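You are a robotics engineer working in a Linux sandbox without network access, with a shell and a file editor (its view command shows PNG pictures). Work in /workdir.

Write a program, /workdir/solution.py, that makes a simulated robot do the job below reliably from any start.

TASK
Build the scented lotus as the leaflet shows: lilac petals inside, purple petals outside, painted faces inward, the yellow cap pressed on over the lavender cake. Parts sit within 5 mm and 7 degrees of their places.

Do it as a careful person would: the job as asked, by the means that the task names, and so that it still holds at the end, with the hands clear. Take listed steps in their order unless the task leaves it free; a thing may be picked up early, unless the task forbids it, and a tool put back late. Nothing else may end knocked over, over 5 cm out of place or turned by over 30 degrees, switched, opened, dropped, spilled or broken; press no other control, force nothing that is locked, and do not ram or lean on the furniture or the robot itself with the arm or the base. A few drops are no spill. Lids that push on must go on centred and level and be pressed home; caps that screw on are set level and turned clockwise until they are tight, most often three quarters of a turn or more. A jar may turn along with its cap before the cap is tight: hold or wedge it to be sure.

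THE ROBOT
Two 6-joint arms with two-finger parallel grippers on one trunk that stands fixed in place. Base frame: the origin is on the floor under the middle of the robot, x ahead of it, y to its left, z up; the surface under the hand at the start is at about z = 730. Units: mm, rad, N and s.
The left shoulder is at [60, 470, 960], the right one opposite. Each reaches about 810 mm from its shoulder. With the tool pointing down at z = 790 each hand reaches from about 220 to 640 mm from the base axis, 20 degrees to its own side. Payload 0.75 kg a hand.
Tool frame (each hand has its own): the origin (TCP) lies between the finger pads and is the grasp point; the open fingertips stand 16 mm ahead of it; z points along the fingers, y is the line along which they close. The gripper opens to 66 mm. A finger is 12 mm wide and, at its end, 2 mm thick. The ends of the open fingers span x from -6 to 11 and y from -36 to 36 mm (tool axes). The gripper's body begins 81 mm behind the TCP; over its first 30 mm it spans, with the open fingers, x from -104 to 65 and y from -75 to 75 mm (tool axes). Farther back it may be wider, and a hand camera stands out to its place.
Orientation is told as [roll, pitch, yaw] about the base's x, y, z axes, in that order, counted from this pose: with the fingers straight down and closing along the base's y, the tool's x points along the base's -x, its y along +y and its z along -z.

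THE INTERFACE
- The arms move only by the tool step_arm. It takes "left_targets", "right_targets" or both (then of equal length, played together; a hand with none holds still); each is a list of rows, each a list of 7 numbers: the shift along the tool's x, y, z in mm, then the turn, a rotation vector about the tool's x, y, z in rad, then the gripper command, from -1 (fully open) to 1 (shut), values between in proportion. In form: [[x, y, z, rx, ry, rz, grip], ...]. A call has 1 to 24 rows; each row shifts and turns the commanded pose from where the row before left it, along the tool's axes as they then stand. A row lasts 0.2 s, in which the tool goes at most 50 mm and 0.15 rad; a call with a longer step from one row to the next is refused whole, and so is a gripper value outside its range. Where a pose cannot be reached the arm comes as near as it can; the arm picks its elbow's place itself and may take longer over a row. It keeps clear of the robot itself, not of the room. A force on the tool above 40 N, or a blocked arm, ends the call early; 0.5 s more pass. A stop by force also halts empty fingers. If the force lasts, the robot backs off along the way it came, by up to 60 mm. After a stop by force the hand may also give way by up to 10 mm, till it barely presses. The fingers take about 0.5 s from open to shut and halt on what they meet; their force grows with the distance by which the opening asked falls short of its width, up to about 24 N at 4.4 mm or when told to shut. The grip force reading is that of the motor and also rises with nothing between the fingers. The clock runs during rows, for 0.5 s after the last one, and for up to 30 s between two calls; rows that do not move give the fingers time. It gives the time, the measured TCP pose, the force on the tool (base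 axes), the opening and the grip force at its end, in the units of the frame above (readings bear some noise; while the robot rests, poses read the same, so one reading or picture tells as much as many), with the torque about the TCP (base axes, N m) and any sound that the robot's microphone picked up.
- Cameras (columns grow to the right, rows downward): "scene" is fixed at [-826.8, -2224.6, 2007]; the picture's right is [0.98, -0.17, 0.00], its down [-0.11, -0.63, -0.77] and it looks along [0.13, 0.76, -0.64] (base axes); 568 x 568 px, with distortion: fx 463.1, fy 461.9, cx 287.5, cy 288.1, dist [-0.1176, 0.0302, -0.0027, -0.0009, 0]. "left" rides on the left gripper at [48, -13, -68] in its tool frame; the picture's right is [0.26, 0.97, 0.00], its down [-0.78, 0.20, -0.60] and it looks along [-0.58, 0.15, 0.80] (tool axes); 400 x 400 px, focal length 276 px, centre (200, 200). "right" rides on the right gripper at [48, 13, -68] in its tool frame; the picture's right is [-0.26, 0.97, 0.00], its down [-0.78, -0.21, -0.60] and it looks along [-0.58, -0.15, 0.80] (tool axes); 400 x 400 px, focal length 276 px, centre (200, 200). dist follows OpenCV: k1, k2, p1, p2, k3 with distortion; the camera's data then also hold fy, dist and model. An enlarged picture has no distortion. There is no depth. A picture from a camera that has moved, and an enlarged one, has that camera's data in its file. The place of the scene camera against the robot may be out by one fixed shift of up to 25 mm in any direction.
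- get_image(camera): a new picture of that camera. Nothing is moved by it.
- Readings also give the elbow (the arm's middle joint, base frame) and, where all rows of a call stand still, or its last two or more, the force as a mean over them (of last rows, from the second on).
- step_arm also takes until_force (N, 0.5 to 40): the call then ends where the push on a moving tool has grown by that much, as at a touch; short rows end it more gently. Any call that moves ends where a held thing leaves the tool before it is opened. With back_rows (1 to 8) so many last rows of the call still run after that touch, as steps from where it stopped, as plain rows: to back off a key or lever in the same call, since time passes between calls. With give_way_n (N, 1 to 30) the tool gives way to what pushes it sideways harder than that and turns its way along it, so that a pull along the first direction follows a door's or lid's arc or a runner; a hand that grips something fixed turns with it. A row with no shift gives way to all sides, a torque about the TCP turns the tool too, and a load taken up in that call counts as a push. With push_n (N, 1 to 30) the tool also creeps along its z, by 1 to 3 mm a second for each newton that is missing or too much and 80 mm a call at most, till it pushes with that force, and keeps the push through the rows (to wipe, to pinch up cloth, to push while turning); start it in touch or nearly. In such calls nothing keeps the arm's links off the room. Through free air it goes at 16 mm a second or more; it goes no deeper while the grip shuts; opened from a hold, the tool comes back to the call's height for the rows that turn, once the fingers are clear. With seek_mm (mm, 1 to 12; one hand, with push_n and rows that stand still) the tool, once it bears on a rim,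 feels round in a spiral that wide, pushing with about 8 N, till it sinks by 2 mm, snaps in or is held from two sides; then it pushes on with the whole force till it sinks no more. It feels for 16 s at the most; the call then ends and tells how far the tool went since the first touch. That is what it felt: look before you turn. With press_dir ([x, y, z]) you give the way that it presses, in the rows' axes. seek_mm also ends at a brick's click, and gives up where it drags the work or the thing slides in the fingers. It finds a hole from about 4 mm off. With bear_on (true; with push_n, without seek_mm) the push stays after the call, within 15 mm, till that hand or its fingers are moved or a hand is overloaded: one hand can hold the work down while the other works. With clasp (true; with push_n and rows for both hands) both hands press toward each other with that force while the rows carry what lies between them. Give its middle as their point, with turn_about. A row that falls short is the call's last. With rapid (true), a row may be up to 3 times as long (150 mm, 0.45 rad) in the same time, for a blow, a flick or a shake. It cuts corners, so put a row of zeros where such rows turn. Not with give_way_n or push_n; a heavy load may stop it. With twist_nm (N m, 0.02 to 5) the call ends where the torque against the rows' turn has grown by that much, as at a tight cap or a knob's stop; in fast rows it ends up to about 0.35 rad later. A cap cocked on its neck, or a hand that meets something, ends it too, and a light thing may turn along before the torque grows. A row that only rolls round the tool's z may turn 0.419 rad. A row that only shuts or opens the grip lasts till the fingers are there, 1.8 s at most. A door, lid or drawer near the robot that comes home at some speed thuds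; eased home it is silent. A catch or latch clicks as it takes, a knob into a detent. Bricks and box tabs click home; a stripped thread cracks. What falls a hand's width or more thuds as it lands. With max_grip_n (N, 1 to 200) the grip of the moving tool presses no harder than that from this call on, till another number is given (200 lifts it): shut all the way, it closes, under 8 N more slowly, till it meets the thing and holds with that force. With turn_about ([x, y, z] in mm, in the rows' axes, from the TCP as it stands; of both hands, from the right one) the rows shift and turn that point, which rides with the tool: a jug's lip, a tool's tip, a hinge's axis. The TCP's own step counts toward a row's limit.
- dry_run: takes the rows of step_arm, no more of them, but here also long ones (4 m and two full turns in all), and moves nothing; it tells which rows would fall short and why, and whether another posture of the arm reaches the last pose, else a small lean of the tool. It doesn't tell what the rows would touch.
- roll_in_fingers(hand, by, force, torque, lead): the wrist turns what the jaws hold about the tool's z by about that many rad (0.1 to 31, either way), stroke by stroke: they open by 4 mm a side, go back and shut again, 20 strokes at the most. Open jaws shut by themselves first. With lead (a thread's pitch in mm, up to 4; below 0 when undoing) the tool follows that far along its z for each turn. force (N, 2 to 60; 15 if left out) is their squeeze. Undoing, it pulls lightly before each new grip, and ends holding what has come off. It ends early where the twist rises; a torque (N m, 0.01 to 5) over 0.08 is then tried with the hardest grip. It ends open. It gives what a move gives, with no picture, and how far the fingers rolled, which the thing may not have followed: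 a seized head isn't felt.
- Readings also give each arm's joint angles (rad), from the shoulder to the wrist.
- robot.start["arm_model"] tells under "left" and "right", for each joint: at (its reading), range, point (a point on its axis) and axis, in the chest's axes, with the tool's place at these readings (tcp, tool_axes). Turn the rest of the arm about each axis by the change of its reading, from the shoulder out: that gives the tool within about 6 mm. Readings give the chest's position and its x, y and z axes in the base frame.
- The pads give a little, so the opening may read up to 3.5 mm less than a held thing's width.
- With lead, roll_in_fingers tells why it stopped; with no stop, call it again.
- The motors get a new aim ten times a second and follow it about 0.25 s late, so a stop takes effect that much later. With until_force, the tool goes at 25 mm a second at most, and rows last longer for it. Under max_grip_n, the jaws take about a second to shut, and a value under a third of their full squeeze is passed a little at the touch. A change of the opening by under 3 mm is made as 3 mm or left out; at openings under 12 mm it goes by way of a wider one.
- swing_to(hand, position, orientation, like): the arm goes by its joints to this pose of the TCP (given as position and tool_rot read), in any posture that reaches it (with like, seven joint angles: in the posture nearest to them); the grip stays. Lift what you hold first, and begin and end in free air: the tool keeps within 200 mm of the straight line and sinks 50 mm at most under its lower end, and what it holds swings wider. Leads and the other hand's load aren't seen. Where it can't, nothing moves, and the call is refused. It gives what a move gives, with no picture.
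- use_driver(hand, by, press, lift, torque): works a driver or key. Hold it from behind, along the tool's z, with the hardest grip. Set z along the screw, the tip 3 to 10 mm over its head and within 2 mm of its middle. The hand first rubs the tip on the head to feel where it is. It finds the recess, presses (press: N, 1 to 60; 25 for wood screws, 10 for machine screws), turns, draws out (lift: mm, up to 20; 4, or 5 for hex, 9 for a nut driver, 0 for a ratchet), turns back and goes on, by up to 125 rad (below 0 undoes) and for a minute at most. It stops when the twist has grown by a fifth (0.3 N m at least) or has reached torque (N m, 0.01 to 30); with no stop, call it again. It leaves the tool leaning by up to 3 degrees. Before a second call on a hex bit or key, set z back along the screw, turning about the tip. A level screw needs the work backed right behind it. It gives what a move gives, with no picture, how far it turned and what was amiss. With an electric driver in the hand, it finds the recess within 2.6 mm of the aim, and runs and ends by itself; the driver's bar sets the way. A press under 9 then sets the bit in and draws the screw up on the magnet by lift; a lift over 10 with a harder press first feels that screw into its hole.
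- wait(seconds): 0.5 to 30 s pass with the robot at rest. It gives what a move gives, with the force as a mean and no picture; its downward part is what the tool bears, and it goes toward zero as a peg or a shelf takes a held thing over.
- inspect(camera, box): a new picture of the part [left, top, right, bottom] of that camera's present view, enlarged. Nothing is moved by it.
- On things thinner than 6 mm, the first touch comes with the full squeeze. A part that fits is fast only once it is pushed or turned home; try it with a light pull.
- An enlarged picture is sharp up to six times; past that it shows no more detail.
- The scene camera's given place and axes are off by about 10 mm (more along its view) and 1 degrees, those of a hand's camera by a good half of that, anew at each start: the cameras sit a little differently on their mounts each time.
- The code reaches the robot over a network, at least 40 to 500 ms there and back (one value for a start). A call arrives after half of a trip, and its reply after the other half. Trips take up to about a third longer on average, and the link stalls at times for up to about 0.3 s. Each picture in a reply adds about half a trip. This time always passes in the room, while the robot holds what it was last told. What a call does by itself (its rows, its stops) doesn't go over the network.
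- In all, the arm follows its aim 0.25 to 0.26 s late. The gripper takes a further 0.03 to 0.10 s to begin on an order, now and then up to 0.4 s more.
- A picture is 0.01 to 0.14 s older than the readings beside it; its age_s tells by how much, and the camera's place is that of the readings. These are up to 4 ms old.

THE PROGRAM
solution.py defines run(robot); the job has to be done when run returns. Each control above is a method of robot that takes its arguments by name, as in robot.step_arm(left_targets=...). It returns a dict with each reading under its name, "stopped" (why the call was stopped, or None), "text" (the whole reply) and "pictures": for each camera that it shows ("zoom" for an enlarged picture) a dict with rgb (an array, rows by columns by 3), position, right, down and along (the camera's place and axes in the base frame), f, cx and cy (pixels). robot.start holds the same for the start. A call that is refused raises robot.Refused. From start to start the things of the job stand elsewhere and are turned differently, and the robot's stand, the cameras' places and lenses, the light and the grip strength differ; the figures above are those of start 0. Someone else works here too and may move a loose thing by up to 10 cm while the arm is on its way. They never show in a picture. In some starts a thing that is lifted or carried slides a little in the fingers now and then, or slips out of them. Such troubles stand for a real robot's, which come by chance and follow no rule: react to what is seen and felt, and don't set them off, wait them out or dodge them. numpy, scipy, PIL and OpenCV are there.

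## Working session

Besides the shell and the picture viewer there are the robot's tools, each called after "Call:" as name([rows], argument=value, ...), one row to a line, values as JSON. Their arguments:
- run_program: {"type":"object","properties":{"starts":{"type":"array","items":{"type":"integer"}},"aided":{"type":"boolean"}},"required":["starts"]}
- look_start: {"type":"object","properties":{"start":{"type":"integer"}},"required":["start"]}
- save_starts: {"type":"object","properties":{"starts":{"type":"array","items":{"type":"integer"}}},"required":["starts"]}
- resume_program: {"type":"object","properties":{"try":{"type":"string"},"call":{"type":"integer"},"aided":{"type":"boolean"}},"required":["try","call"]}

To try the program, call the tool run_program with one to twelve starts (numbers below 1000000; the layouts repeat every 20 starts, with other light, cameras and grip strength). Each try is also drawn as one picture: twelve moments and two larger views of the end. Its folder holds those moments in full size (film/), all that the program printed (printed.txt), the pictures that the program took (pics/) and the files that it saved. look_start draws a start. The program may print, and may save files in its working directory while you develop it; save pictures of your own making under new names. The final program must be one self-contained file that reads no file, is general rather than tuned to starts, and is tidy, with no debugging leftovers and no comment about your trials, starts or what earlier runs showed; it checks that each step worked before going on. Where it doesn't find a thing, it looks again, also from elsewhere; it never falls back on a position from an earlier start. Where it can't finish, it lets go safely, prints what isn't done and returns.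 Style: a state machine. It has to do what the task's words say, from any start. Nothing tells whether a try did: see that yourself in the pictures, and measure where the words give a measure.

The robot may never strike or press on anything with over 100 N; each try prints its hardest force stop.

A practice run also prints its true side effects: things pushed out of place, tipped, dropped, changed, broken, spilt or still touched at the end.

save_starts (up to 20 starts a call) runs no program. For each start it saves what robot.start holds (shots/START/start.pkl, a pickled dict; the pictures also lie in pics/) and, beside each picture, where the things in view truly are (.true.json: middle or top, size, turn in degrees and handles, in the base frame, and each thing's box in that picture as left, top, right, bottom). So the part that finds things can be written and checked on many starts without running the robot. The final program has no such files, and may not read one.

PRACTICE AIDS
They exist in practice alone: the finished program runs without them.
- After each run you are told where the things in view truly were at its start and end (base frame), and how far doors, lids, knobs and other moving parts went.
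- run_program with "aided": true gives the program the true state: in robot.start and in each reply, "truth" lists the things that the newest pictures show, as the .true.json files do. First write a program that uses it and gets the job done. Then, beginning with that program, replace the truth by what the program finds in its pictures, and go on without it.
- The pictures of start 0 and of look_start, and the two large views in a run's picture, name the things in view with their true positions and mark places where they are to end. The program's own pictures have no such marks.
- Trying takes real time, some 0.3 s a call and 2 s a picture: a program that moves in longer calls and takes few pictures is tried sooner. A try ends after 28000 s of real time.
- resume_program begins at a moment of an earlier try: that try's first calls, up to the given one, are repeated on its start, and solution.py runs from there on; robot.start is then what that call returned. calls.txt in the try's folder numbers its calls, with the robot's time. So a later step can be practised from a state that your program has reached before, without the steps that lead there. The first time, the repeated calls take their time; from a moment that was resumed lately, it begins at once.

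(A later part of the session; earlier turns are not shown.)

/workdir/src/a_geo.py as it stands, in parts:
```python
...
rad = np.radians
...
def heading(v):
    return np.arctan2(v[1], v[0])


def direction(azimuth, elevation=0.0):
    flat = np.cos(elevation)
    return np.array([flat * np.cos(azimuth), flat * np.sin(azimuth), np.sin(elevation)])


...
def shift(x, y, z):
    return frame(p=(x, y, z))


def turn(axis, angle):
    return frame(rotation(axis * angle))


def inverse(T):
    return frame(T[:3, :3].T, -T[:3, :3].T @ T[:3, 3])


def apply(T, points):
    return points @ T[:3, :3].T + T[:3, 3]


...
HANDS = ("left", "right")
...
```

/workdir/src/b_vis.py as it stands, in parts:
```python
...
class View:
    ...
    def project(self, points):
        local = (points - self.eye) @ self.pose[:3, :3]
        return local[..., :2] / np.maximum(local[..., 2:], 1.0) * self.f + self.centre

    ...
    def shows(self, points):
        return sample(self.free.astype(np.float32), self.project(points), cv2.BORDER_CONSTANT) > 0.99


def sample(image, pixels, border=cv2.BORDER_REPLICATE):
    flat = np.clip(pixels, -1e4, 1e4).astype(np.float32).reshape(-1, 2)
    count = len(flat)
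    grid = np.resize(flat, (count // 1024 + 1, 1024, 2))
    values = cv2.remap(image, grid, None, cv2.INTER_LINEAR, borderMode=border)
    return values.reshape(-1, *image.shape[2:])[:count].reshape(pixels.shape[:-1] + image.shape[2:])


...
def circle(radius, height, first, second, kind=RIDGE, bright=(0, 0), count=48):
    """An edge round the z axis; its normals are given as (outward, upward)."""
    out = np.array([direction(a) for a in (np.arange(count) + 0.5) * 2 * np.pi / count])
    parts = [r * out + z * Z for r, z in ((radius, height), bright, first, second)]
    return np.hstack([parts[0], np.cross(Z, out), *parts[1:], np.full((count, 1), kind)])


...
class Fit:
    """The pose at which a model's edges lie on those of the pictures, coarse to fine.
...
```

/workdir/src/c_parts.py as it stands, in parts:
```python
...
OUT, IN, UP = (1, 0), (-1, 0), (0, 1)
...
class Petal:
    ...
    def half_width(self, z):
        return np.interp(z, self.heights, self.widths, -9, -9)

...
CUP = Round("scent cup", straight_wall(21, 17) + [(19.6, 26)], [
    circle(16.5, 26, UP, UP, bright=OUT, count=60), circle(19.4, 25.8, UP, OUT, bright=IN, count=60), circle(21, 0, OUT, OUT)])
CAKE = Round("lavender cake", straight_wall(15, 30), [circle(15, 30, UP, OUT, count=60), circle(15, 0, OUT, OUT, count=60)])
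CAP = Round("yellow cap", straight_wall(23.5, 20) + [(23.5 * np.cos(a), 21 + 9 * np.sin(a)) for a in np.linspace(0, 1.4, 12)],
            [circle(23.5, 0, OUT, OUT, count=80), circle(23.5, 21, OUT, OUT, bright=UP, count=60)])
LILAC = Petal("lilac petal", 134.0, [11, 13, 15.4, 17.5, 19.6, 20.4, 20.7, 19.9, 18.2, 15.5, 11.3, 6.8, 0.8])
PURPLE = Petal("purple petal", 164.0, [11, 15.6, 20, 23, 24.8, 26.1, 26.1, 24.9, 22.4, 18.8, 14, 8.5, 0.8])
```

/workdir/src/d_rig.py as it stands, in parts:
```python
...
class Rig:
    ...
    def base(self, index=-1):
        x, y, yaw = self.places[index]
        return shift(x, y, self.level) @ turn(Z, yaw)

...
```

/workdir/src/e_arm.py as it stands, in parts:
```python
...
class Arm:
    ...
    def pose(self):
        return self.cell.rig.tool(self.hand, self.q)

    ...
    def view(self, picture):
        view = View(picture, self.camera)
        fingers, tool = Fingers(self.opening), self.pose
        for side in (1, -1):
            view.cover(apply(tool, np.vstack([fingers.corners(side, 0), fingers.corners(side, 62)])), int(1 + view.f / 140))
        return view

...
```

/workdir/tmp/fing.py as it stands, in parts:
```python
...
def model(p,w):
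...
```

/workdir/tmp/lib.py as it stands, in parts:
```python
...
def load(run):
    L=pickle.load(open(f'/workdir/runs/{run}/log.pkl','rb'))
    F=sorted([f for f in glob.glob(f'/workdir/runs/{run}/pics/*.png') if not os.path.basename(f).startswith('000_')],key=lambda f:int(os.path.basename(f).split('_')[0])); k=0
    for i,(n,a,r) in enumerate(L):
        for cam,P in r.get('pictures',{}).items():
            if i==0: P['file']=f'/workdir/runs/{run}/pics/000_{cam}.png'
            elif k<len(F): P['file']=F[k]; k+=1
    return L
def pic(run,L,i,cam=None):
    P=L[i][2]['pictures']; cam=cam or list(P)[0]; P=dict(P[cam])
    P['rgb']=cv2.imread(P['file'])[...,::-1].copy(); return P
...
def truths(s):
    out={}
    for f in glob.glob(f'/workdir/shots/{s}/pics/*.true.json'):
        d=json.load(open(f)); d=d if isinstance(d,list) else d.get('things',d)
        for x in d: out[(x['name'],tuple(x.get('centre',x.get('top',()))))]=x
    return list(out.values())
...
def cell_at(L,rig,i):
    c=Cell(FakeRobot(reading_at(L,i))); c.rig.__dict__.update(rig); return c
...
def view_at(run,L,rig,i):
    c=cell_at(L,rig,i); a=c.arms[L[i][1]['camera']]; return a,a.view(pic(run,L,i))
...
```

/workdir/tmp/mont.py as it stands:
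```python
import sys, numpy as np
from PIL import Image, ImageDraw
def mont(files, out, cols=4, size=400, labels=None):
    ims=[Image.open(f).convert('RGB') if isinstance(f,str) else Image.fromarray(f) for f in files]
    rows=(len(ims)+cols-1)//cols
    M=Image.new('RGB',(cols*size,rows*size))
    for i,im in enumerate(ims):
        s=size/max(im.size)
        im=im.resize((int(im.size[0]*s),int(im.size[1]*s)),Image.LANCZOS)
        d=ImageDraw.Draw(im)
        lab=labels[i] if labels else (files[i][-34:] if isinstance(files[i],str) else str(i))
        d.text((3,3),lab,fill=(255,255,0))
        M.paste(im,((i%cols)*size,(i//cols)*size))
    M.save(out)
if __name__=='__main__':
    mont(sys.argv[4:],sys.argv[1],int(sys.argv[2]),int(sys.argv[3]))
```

View /workdir/tmp/o_left.png

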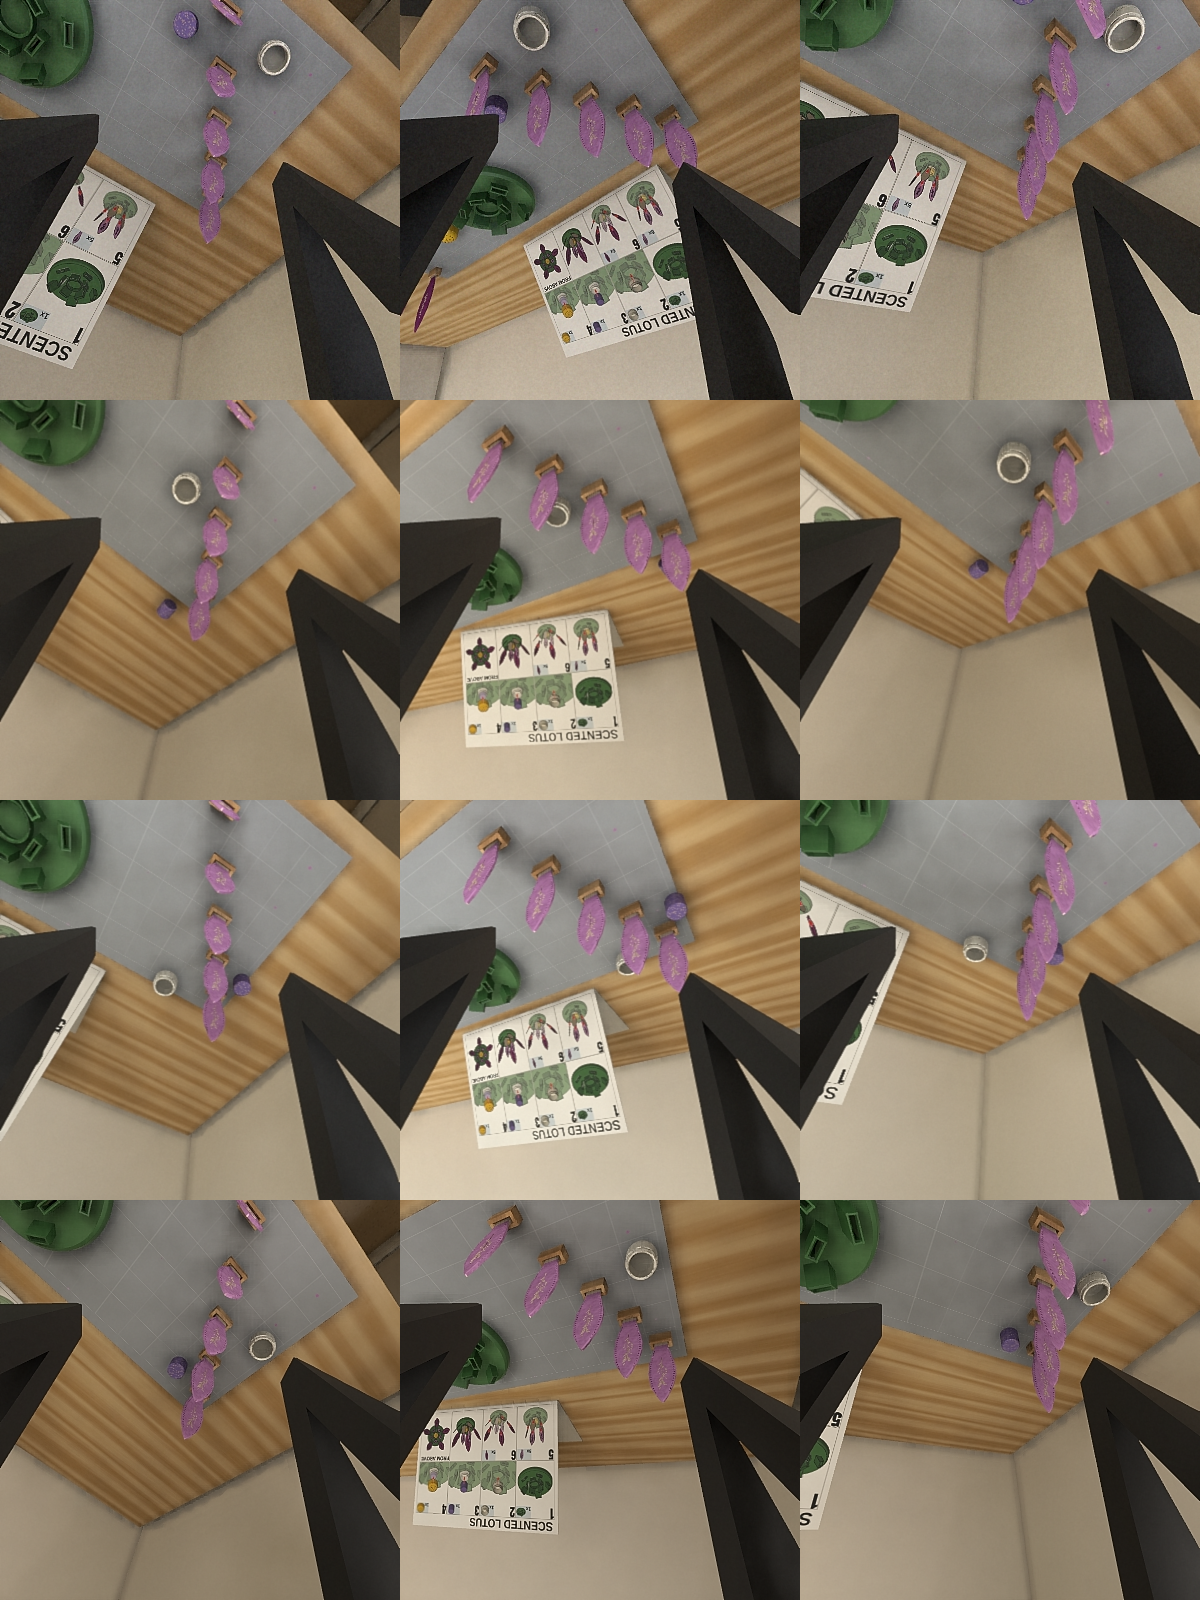

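View /workdir/tmp/o_right.png

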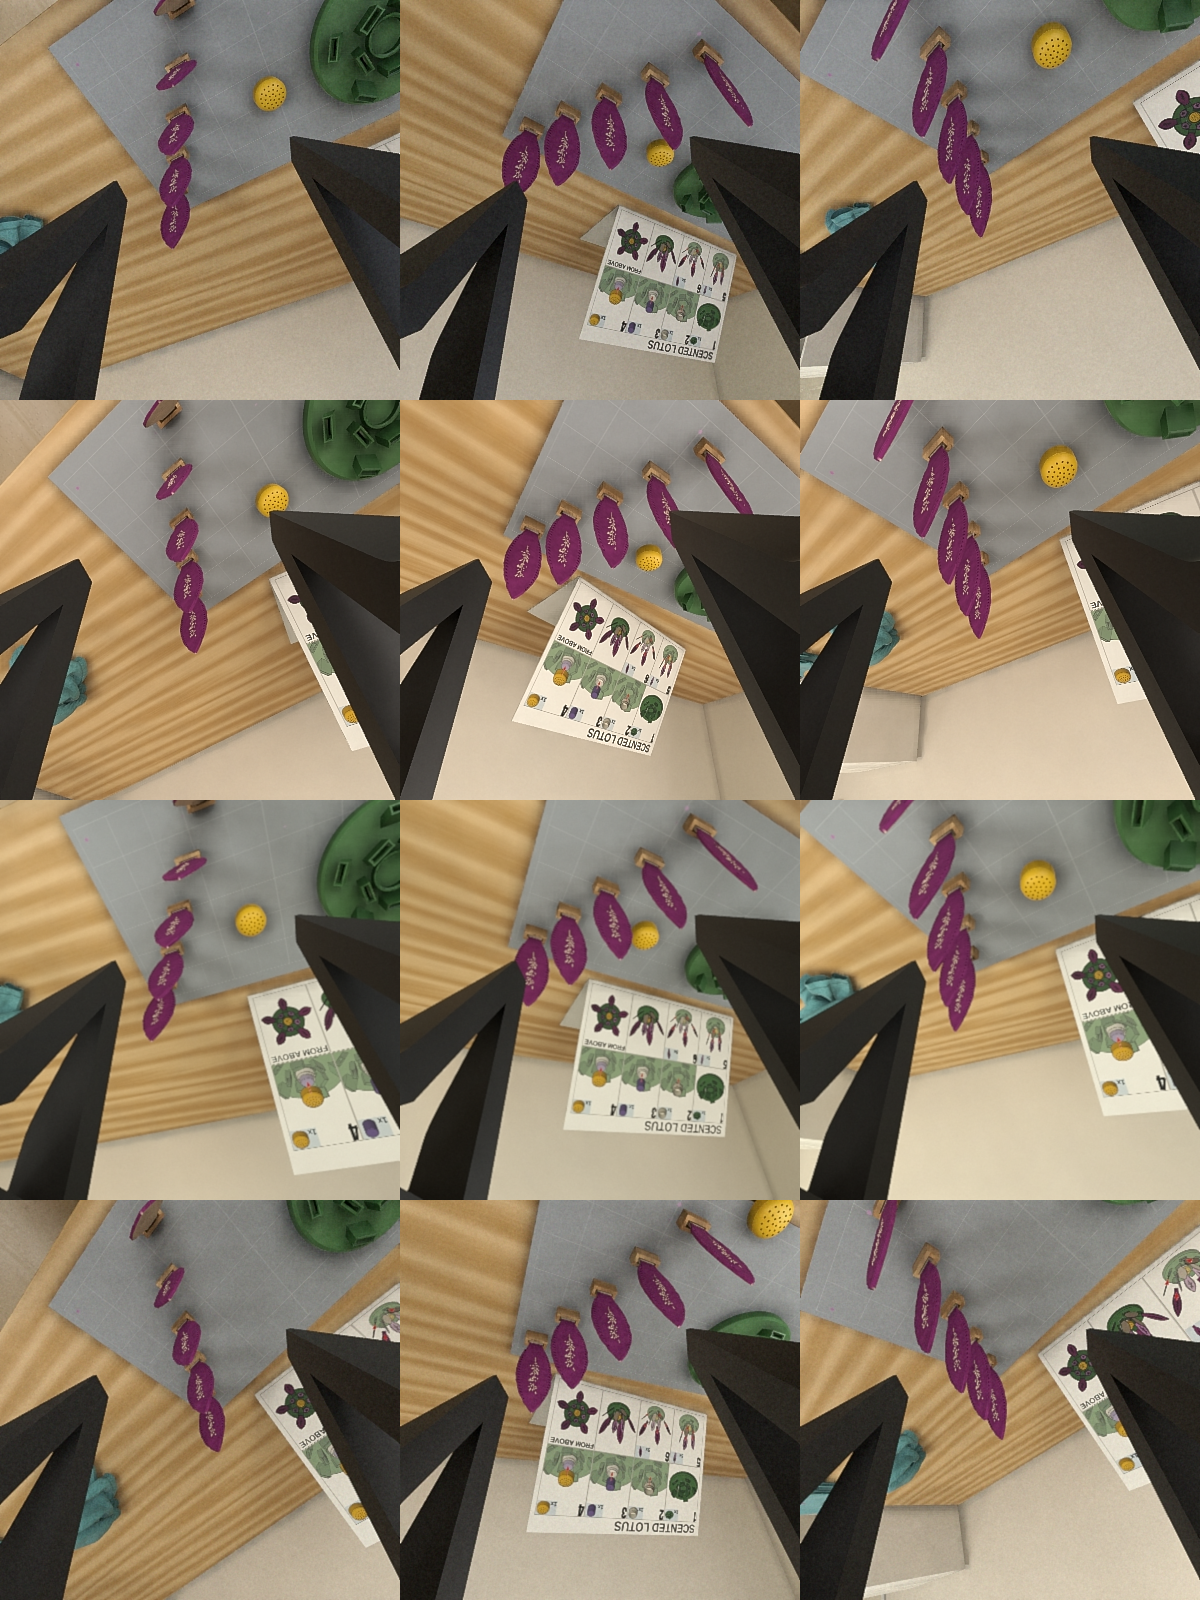

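```bash
cd /workdir && cat > tmp/d1.py <<'E'
exec(open('/workdir/tmp/lib.py').read())
import time
def all_views(run):
    L=load(run); N,rig=pickle.load(open(f'runs/{run}/notes.pkl','rb')); V=[]
    for i,(n,k,r) in enumerate(L):
        if n=='get_image': a,v=view_at(run,L,rig,i); v.hand=a.hand; V.append(v)
    c=cell_at(L,rig,0)
    for h in HANDS: v=c.arms[h].view(pic(run,L,0,h)); v.hand=h; V.append(v)
    return c,V
def board_tone(views,base):
    ring=apply(base,np.vstack([circle(r,0,UP,UP,count=40)[:,:3] for r in (125,140)]))
    return np.median(np.vstack([sample(v.rgb,v.project(ring))[v.shows(ring)] for v in views]),0)
if __name__=='__main__':
  for s in (1,14,15,17):
    c,V=all_views(f'009_start{s}'); T=truths(s)
    tone={h:board_tone([v for v in V if v.hand==h],c.rig.base()) for h in HANDS}; print(s,tone)
    b=[x for x in T if 'base' in x['name']][0]['centre']; off=c.rig.base()[:3,3]-[b[0],b[1],739]; print('off',off)
    for name in ('scent cup','lavender cake','flower heart cap','lilac petal','purple petal'):
        x=[x for x in T if x['name']==name][-1]; p=np.array(x['centre'])+off
        out=[]
        for v in V:
            if v.shows(p[None])[0]:
                u=v.project(p).astype(int); patch=v.rgb[max(u[1]-3,0):u[1]+4,max(u[0]-3,0):u[0]+4].reshape(-1,3)
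                out.append(np.median(patch,0)/tone[v.hand])
        print(' ',name,*out[:6])
E
python3 tmp/d1.py
```

```text
1 {'left': array([120.47, 119.89, 118.57], dtype=float32), 'right': array([124.2 , 125.01, 123.44], dtype=float32)}
off [-1.71  4.02  2.35]
  scent cup [0.73 0.7  0.65] [0.94 0.93 0.86] [0.95 0.92 0.87] [0.76 0.73 0.68] [0.96 0.93 0.88]
  lavender cake [0.81 0.66 1.02] [0.57 0.47 0.7 ] [0.89 0.73 1.1 ] [0.81 0.67 0.99] [0.95 0.78 1.17]
  flower heart cap [1.55 1.25 0.36] [1.6  1.3  0.45] [1.64 1.32 0.44] [1.59 1.27 0.36] [1.65 1.33 0.48] [1.58 1.26 0.43]
  lilac petal [1.05 0.69 0.99] [1.03 0.74 0.79] [1.01 0.7  0.93] [1.07 0.74 0.97] [1.1  0.76 1.  ] [1.01 0.71 0.91]
  purple petal [0.74 0.28 0.52] [0.82 0.54 0.57] [0.73 0.47 0.54] [0.88 0.55 0.68]
14 {'left': array([135.94, 132.86, 121.98], dtype=float32), 'right': array([138.1 , 134.19, 126.  ], dtype=float32)}
off [-3.62  3.04  0.7 ]
  scent cup [0.98 0.94 0.86] [0.83 0.79 0.74] [0.74 0.72 0.66] [0.74 0.71 0.66] [0.73 0.7  0.64]
  lavender cake [0.78 0.65 0.93] [1.16 0.78 1.13] [0.79 0.65 0.95] [0.53 0.43 0.63]
  flower heart cap [1.62 1.29 0.36] [1.55 1.23 0.37] [1.54 1.23 0.37] [1.68 1.36 0.41] [1.68 1.35 0.4 ] [1.69 1.37 0.46]
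  lilac petal [1.07 0.75 0.99] [1.15 0.83 1.04] [1.09 0.77 1.01] [1.   0.71 0.91]
  purple petal [0.77 0.47 0.59] [0.83 0.51 0.63] [0.91 0.39 0.72] [0.76 0.28 0.6 ]
15 {'left': array([137.62, 137.14, 132.  ], dtype=float32), 'right': array([135.68, 135.34, 127.7 ], dtype=float32)}
off [-5.46 -1.77  2.64]
  scent cup [0.92 0.89 0.81] [0.89 0.86 0.78] [1.   0.95 0.87] [0.7  0.67 0.61] [1.2  0.82 1.14] [0.73 0.69 0.64]
  lavender cake [1.05 0.73 0.98] [0.89 0.61 0.85] [0.3  0.24 0.36] [0.81 0.68 0.97] [0.88 0.72 1.05] [0.86 0.71 1.  ]
  flower heart cap [1.53 1.23 0.36] [1.46 1.18 0.38] [1.61 1.29 0.34] [1.6  1.29 0.36] [1.54 1.23 0.32] [1.66 1.32 0.35]
  lilac petal [1.   0.7  0.92] [0.88 0.6  0.81] [0.9  0.66 0.65] [1.03 0.72 0.93] [1.16 0.83 1.05] [1.08 0.77 0.99]
  purple petal [0.97 0.68 0.74] [0.87 0.54 0.67] [1.08 0.76 0.85]
17 {'left': array([126.62, 123.18, 115.47], dtype=float32), 'right': array([133.09, 132.61, 127.13], dtype=float32)}
off [-10.06   2.98   2.79]Traceback (most recent call last):
  File "/workdir/tmp/d1.py", line 19, in <module>
    x=[x for x in T if x['name']==name][-1]; p=np.array(x['centre'])+off
      ~~~~~~~~~~~~~~~~~~~~~~~~~~~~~~~~~^^^^
IndexError: list index out of range
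```

```bash
cd /workdir && cat > src/g_find.py <<'E'


# ----------------------------------------------------------- finding parts

def ramp(value, low, high):
    return np.clip((value - low) / (high - low), 0, 1)


def board_tone(views, base):
    """The colour in which a camera shows the grey board round the base."""
    ring = apply(base, np.vstack([circle(r, 0, UP, UP, count=40)[:, :3] for r in (125, 140)]))
    return np.median(np.vstack([sample(view.rgb, view.project(ring))[view.shows(ring)] for view in views]), 0)


def colour_mask(view, tone, model):
    """How much each pixel looks like the part, from 0 to 1."""
    r, g, b = np.moveaxis((cv2.GaussianBlur(view.rgb, (0, 0), 0.7) + 3) / (tone + 3).astype(np.float32), 2, 0)
    red, blue = np.log(r / g), np.log(b / g)
    if model is CUP:
        return ramp(np.minimum(g, b), 1.0, 1.3)
    if model is CAP:
        return ramp(-blue, 0.7, 0.95) * ramp(red, -0.1, 0.05) * ramp(-red, -0.5, -0.35)
    if model is CAKE:
        return ramp(blue, 0.12, 0.28) * ramp(blue - red, 0.03, 0.13)
    petal = ramp(blue, 0.0, 0.15) * ramp(red, 0.12, 0.25) * ramp(red - blue, -0.14, -0.04)
    dark = cv2.dilate(ramp(red, 0.6, 0.75), np.ones((3, 3))) if model is PURPLE else ramp(-red, -0.75, -0.6)
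    return cv2.morphologyEx(petal * dark, cv2.MORPH_CLOSE, np.ones((5, 5)))


def peaks(spots, scores, least, apart, most):
    chosen = []
    for i in np.argsort(-scores)[:np.count_nonzero(scores > least)]:
        if all(np.linalg.norm(spots[i] - spots[j]) > apart for j in chosen):
            chosen.append(i)
            if len(chosen) == most:
                break
    return [(spots[i], scores[i]) for i in chosen]


def floor_grid(centre, half, step):
    xs, ys = (np.arange(-h, h + 1, step) for h in half)
    return centre + np.array(np.meshgrid(xs, ys, 0.0)).reshape(3, -1).T


def round_candidates(views, masks, model, spots):
    """Spots at which the pictures show a patch of the part's colour and size."""
    ring = np.array([direction(a)[:2] for a in np.arange(12) * np.pi / 6])
    total, seen = np.zeros(len(spots)), np.zeros(len(spots))
    for view, mask in zip(views, masks):
        shown = view.shows(spots + model.length * 0.7 * Z)
        centres = spots[shown] + model.length * 0.7 * Z
        size = view.f / np.maximum(apply(inverse(view.pose), centres)[:, 2], 1)[:, None, None]
        middle = view.project(centres)[:, None]
        if model is CUP:
            lip = apply(shift(0, 0, 0.3 * model.length), circle(18, 0, UP, UP, count=12)[:, :3])
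            inside = sample(mask, view.project(centres[:, None] + lip)).mean(1) - sample(mask, view.project(centres + lip.mean(0)))
        else:
            inside = sample(mask, middle + 0.6 * model.radius * size * ring).mean(1)
        total[shown] += inside - sample(mask, middle + (1.2 * model.radius + 9) * size * ring).mean(1)
        seen[shown] += 1
    return peaks(spots, total / (seen + 0.6), 0.25, 20, 4)


def petal_candidates(views, masks, model, spots):
    """Spots over which every picture shows the petal's colour from the holder to the tip."""
    spine = np.linspace(0.27, 0.88, 7)[:, None] * model.length * Z
    total, seen = np.zeros(len(spots)), np.zeros(len(spots))
    for view, mask in zip(views, masks):
        points = spots[:, None] + spine
        shown = view.shows(points)
        wide = cv2.dilate(mask, np.ones((3, 3)))
        total += (sample(wide, view.project(points)) * shown).sum(1)
        seen += shown.sum(1)
    return peaks(spots, total / (seen + 2), 0.6, 14, 16)
E
cat > tmp/d2.py <<'E'
__name__='x'
exec(open('/workdir/tmp/d1.py').read())
TR={1:((314,340),(349,220),(465,-132)),14:((525,261),(730,375),(589,-140)),15:((581,316),(504,431),(477,-169)),17:((455,505),(588,440),(313,-8))}
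B={1:(465,30),14:(565,30),15:(465,30),17:(515,130)}
for s in (1,14,15,17):
    c,V=all_views(f'009_start{s}')
    tone={h:board_tone([v for v in V if v.hand==h],c.rig.base()) for h in HANDS}
    off=c.rig.base()[:3,3]-[*B[s],739]; C=c.rig.base()[:3,3]
    spots=floor_grid(C,(320,620),4)
    for m,t in zip((CUP,CAKE,CAP),TR[s]):
        t0=time.time(); M=[colour_mask(v,tone[v.hand],m) for v in V]
        print(s,m.name,[((p-off)[:2]-t,round(sc,2)) for p,sc in round_candidates(V,M,m,spots)],round(time.time()-t0,1))
    for m in (LILAC,PURPLE):
        t0=time.time(); M=[colour_mask(v,tone[v.hand],m) for v in V]
        print(s,m.name,*[f'{(p-C+[465,30,0])[:2].round()}{sc:.2f}' for p,sc in petal_candidates(V,M,m,spots+4*Z)],round(time.time()-t0,1))
E
python3 tmp/d2.py
```

```text
1 scent cup [(array([-1., -2.]), np.float64(0.69)), (array([ 343., -370.]), np.float64(0.28))] 0.2
1 lavender cake [(array([ 0., -2.]), np.float64(0.8))] 0.1
1 yellow cap [(array([-4., -2.]), np.float64(0.88)), (array([ 0., 18.]), np.float64(0.44)), (array([16.,  2.]), np.float64(0.32))] 0.1
1 lilac petal [549. 410.]0.95 [545. 390.]0.95 [489. 358.]0.87 [489. 374.]0.87 [429. 318.]0.86 [429. 334.]0.86 [ 361. -238.]0.86 [369. 282.]0.85 [365. 298.]0.84 [305. 246.]0.82 [501. 366.]0.80 [417. 326.]0.79 [477. 366.]0.79 [529. 394.]0.79 [565. 410.]0.76 [557. 398.]0.76 0.3
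1 purple petal [ 545. -354.]0.94 [ 541. -334.]0.94 [ 361. -222.]0.93 [ 421. -274.]0.92 [ 421. -258.]0.91 [ 361. -238.]0.89 [ 481. -302.]0.87 [ 433. -266.]0.87 [ 481. -318.]0.85 [ 461. -298.]0.82 [ 441. -278.]0.82 [ 533. -322.]0.80 [ 429. -286.]0.80 [ 557. -362.]0.78 [ 533. -346.]0.78 [ 481. -286.]0.77 0.3
14 scent cup [(array([-4.,  1.]), np.float64(0.34)), (array([ 220., -415.]), np.float64(0.25))] 0.2
14 lavender cake [(array([-17.,  -5.]), np.float64(0.56))] 0.1
14 yellow cap [(array([-4.,  6.]), np.float64(0.85)), (array([ -8., -14.]), np.float64(0.41)), (array([16., -2.]), np.float64(0.32)), (array([-24.,   2.]), np.float64(0.27))] 0.1
14 lilac petal [489. 374.]0.94 [541. 394.]0.94 [545. 410.]0.94 [557. 402.]0.93 [489. 358.]0.93 [565. 414.]0.88 [365. 298.]0.86 [429. 322.]0.85 [369. 282.]0.84 [429. 338.]0.84 [525. 398.]0.82 [305. 250.]0.81 [305. 266.]0.76 [417. 330.]0.76 [477. 366.]0.76 [501. 366.]0.75 0.3
14 purple petal [ 553. -346.]0.93 [ 533. -338.]0.93 [ 541. -354.]0.93 [ 525. -326.]0.88 [ 521. -346.]0.86 [ 541. -326.]0.86 [ 561. -358.]0.83 [ 513. -334.]0.83 [ 513. -306.]0.81 [ 497. -302.]0.80 [ 501. -326.]0.79 [ 481. -298.]0.76 [ 481. -314.]0.76 [ 421. -274.]0.76 [ 421. -258.]0.76 [ 433. -266.]0.74 0.3
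15 scent cup [] 0.2
15 lavender cake [(array([-3., -5.]), np.float64(0.53))] 0.1
15 yellow cap [(array([-4.,  3.]), np.float64(0.84)), (array([ 0., 23.]), np.float64(0.34)), (array([-20., -13.]), np.float64(0.33)), (array([-24.,   7.]), np.float64(0.31))] 0.1
15 lilac petal [549. 406.]0.95 [549. 390.]0.94 [489. 358.]0.91 [489. 374.]0.88 [429. 318.]0.88 [429. 334.]0.87 [369. 282.]0.86 [365. 298.]0.84 [ 357. -230.]0.84 [309. 242.]0.83 [ 417. -270.]0.83 [305. 258.]0.81 [ 297. -194.]0.79 [557. 418.]0.76 [481. 346.]0.76 [537. 382.]0.76 0.3
15 purple petal [ 413. -258.]0.93 [ 357. -222.]0.93 [ 541. -346.]0.90 [ 533. -334.]0.88 [ 413. -274.]0.87 [ 525. -346.]0.84 [ 517. -334.]0.84 [ 549. -362.]0.83 [ 297. -194.]0.82 [ 477. -314.]0.81 [ 361. -238.]0.78 [ 481. -298.]0.78 [ 557. -350.]0.78 [ 497. -302.]0.77 [ 533. -358.]0.75 [ 525. -322.]0.74 0.3
17 scent cup [(array([-4., -3.]), np.float64(0.47)), (array([ 244., -627.]), np.float64(0.34))] 0.2
17 lavender cake [(array([-5., -2.]), np.float64(0.75)), (array([-21., -18.]), np.float64(0.3))] 0.1
17 yellow cap [(array([ 6., -6.]), np.float64(0.6)), (array([-2., 14.]), np.float64(0.4)), (array([18., 18.]), np.float64(0.25))] 0.1
17 lilac petal [425. 322.]0.94 [545. 398.]0.94 [473. 362.]0.94 [425. 338.]0.93 [413. 330.]0.89 [437. 330.]0.89 [365. 282.]0.88 [369. 298.]0.87 [549. 414.]0.87 [485. 374.]0.86 [485. 354.]0.86 [305. 246.]0.83 [461. 354.]0.82 [413. 314.]0.80 [ 361. -230.]0.80 [529. 398.]0.80 0.3
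17 purple petal [ 541. -334.]0.94 [ 545. -350.]0.93 [ 481. -294.]0.92 [ 485. -314.]0.89 [ 537. -318.]0.82 [ 553. -362.]0.77 [ 489. -330.]0.73 [ 421. -258.]0.71 [ 525. -334.]0.71 [ 361. -222.]0.71 [ 421. -278.]0.71 [ 505. -326.]0.69 [ 469. -302.]0.69 [ 493. -302.]0.68 [ 509. -302.]0.67 [ 529. -350.]0.67 0.3
```

```bash
cd /workdir && python3 - <<'E'
import re
s=open('src/g_find.py').read()
i=s.index('def petal_candidates')
s=s[:i]+'''def mask_share(views, masks, points):
    """For each row of points the share that falls on the masks, over all pictures that show them."""
    total, seen = np.zeros(len(points)), np.zeros(len(points))
    for view, mask in zip(views, masks):
        shown = view.shows(points)
        total += (sample(mask, view.project(points)) * shown).sum(1)
        seen += shown.sum(1)
    return total / (seen + 0.2 * points.shape[1])


def petal_candidates(views, masks, spots):
    """Upright petals whose outline fits the patches of petal colour: (model, pose, score)."""
    spots = spots[mask_share(views, masks, spots[:, None] + np.linspace(35, 115, 6)[:, None] * Z) > 0.4]
    options, scores = [], []
    for model in (LILAC, PURPLE):
        heights = np.linspace(30, model.length - 12, 8)
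        inside = np.array([[0, k * model.half_width(z), z] for z in heights for k in (-0.75, 0, 0.75)])
        outside = np.array([[0, k * (model.half_width(z) + 7), z] for z in heights for k in (-1, 1)] +
                           [[0, y, z] for y in (-8, 0, 8) for z in (2, model.length + 12)])
        for yaw in rad(np.arange(0, 180, 20)):
            shares = [mask_share(views, masks, spots[:, None] + apply(turn(Z, yaw), p)) for p in (inside, outside)]
            options.append((model, yaw))
            scores.append(shares[0] - 0.8 * shares[1])
    scores = np.array(scores).reshape(len(options), -1)
    found = []
    for i in peaks(spots, scores.max(0), 0.3, 35, 14):
        model, yaw = options[scores[:, i].argmax()]
        found.append((model, shift(*spots[i]) @ turn(Z, yaw), scores[:, i].max()))
    return found
'''
s=s.replace("    return [(spots[i], scores[i]) for i in chosen]","    return chosen")
s=s.replace("    return peaks(spots, total / (seen + 0.6), 0.25, 20, 4)","    scores = total / (seen + 0.6)\n    return [(spots[i], scores[i]) for i in peaks(spots, scores, 0.15, 40, 3)]")
s=s.replace('''    dark = cv2.dilate(ramp(red, 0.6, 0.75), np.ones((3, 3))) if model is PURPLE else ramp(-red, -0.75, -0.6)
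    return cv2.morphologyEx(petal * dark, cv2.MORPH_CLOSE, np.ones((5, 5)))''','''    return cv2.morphologyEx(petal, cv2.MORPH_CLOSE, np.ones((5, 5)))''')
open('src/g_find.py','w').write(s)
s=open('tmp/d2.py').read()
i=s.index('    for m in (LILAC,PURPLE)')
s=s[:i]+'''    t0=time.time(); M=[colour_mask(v,tone[v.hand],LILAC) for v in V]
    for m,p,sc in petal_candidates(V,M,spots+4*Z):
        vs=[v for v in V if v.shows(apply(p,m.points)).mean()>.6]
        f=Fit(vs,m,p,[8,8,2,.06,.06,.3],[5,4,3,2,1.5,1],contrast=3)
        print('  ',m.name,(p[:3,3]-C+[465,30,0])[:2],round(np.degrees(heading(p[:,0]))),round(sc,2),len(vs),round(f.match,2),f.pose[:3,3]-C+[465,30,739],f.pose[:2,2]*57,round(np.degrees(heading(f.pose[:,0]))))
    print(round(time.time()-t0,1))
    if s==15: mont([(colour_mask(v,tone[v.hand],CUP)*255).astype(np.uint8) for v in V[6:9]]+[(m*255).astype(np.uint8) for m in M[7:12:2]],'tmp/m.png',3,400)
'''
open('tmp/d2.py','w').write(s)
E
python3 tmp/d2.py
```

```text
1 scent cup [(array([-1., -2.]), np.float64(0.69)), (array([ 343., -370.]), np.float64(0.28)), (array([347., -38.]), np.float64(0.19))] 0.2
1 lavender cake [(array([ 0., -2.]), np.float64(0.8))] 0.1
1 yellow cap [(array([-4., -2.]), np.float64(0.88))] 0.1
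   purple petal [ 425. -270.] 0 0.8 3 0.64 [ 427.38 -268.95  743.78] [-1.93 -0.08] -2
   purple petal [ 365. -234.] 0 0.76 4 0.62 [ 368.17 -232.05  743.14] [-3.09 -0.23] -1
   lilac petal [549. 402.] 0 0.74 6 0.57 [543.33 403.99 743.8 ] [ 3.02 -1.65] -2
   lilac petal [425. 326.] 0 0.7 6 0.65 [425.43 327.34 741.63] [2.63 0.43] 3
   lilac petal [369. 290.] 0 0.69 6 0.65 [366.03 290.89 740.79] [ 1.77 -0.2 ] 0
   purple petal [ 545. -346.] 0 0.69 4 0.64 [ 547.48 -342.5   744.07] [-2.71 -0.12] -1
   lilac petal [489. 366.] 0 0.65 6 0.61 [486.03 365.19 741.64] [ 1.64 -0.22] 2
   purple petal [ 485. -306.] 0 0.63 4 0.63 [ 486.56 -305.34  744.69] [-2.66 -0.34] 2
   lilac petal [309. 254.] 0 0.55 4 0.65 [305.81 252.4  740.98] [2.14 0.55] 0
   purple petal [ 301. -198.] 0 0.53 2 0.65 [ 308.36 -195.29  743.26] [-3.07 -0.46] -3
   purple petal [ 517. -322.] 120 0.32 4 0.43 [ 521.84 -323.86  742.1 ] [ 0.86 -0.74] 92
   lilac petal [457. 346.] 60 0.32 6 0.39 [466.47 348.23 744.2 ] [2.04 3.2 ] 73
   lilac petal [ 489. -538.] 20 0.31 0 0.0 [ 489. -538.  743.] [0. 0.] 20
1.3
14 scent cup [(array([-4.,  1.]), np.float64(0.34)), (array([ 220., -415.]), np.float64(0.25))] 0.2
14 lavender cake [(array([-17.,  -5.]), np.float64(0.56))] 0.1
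14 yellow cap [(array([-4.,  6.]), np.float64(0.85))] 0.1
   lilac petal [545. 402.] 0 0.8 4 0.58 [543.65 403.96 740.97] [ 3.46 -0.52] 2
   purple petal [ 541. -342.] 0 0.76 4 0.54 [ 538.42 -339.66  741.16] [ 1.7  -1.47] -9
   lilac petal [425. 330.] 0 0.69 5 0.65 [424.86 328.19 740.98] [2.5  0.49] 1
   lilac petal [365. 290.] 0 0.67 5 0.64 [366.09 290.58 740.73] [1.64 0.68] 2
   lilac petal [489. 366.] 0 0.64 5 0.58 [485.33 366.9  741.36] [ 1.68 -0.61] -1
   purple petal [ 425. -270.] 0 0.61 5 0.61 [ 427.65 -267.55  743.05] [-2.37 -0.73] 3
   purple petal [ 365. -234.] 0 0.58 5 0.62 [ 369.99 -231.16  742.94] [-4.22 -0.01] 0
   lilac petal [309. 254.] 0 0.57 5 0.67 [305.35 254.32 740.46] [1.98 0.17] 0
   purple petal [ 481. -306.] 0 0.55 5 0.6 [ 487.22 -303.59  743.19] [-2.25 -1.  ] -1
   lilac petal [ 569. -366.] 140 0.47 4 0.37 [ 567.96 -369.53  741.74] [0.84 4.7 ] 162
   purple petal [ 301. -194.] 0 0.41 4 0.65 [ 307.88 -192.17  742.72] [-3.3  -1.23] -1
   lilac petal [ 601. -390.] 160 0.37 3 0.36 [ 595.76 -396.86  744.74] [-1.38  7.36] 178
   purple petal [ 517. -310.] 80 0.36 4 0.42 [ 520.89 -315.78  746.23] [-3.27  1.3 ] 84
   lilac petal [577. 418.] 0 0.36 4 0.44 [565.21 421.93 742.98] [-5.92 -9.25] 1
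1.5
15 scent cup [(array([  56., -462.]), np.float64(0.2)), (array([-4., -2.]), np.float64(0.18)), (array([  64., -134.]), np.float64(0.16))] 0.2
15 lavender cake [(array([-3., -5.]), np.float64(0.53))] 0.1
15 yellow cap [(array([-4.,  3.]), np.float64(0.84))] 0.1
   lilac petal [549. 402.] 0 0.76 7 0.55 [545.42 399.79 742.64] [ 1.98 -0.2 ] 0
   purple petal [ 417. -266.] 0 0.76 4 0.57 [ 422.34 -268.35  742.86] [-2.22  0.41] 2
   lilac petal [369. 290.] 0 0.7 6 0.6 [365.96 289.8  742.75] [ 1.46 -0.48] -1
   lilac petal [429. 326.] 0 0.7 7 0.58 [425.45 325.85 742.24] [2.04 0.24] 0
   lilac petal [ 361. -230.] 0 0.67 4 0.52 [ 361.75 -232.69  738.53] [0.76 3.53] 8
   purple petal [ 533. -342.] 0 0.67 3 0.59 [ 541.11 -341.46  740.85] [-1.91 -0.3 ] 0
   lilac petal [489. 362.] 0 0.66 7 0.57 [485.39 363.6  743.21] [ 1.99 -0.55] 0
   purple petal [ 477. -302.] 0 0.64 3 0.59 [ 486.65 -304.65  741.95] [-5.02 -0.15] 1
   lilac petal [309. 254.] 0 0.59 5 0.58 [305.7  251.2  740.42] [1.94 0.61] 0
   purple petal [ 297. -194.] 0 0.57 2 0.55 [ 296.91 -194.8   740.81] [-0.79  4.62] -11
   lilac petal [ 561. -366.] 120 0.5 2 0.41 [ 564.79 -377.17  743.34] [-0.6   5.33] 99
   lilac petal [ 593. -386.] 140 0.31 2 0.34 [ 604.32 -383.55  745.06] [-0.21 -7.02] 160
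1.3Traceback (most recent call last):
  File "/workdir/tmp/d2.py", line 19, in <module>
    if s==15: mont([(colour_mask(v,tone[v.hand],CUP)*255).astype(np.uint8) for v in V[6:9]]+[(m*255).astype(np.uint8) for m in M[7:12:2]],'tmp/m.png',3,400)
              ~~~~^^^^^^^^^^^^^^^^^^^^^^^^^^^^^^^^^^^^^^^^^^^^^^^^^^^^^^^^^^^^^^^^^^^^^^^^^^^^^^^^^^^^^^^^^^^^^^^^^^^^^^^^^^^^^^^^^^^^^^^^^^^^^^^^^^^^^^^^^^
  File "/workdir/tmp/mont.py", line 12, in mont
    d.text((3,3),lab,fill=(255,255,0))
    ~~~~~~^^^^^^^^^^^^^^^^^^^^^^^^^^^^
    ink = getink(fill)
    ink, fill_ink = self._getink(fill)
                    ~~~~~~~~~~~~^^^^^^
    result_ink = self.draw.draw_ink(ink)
TypeError: color must be int or single-element tuple
```

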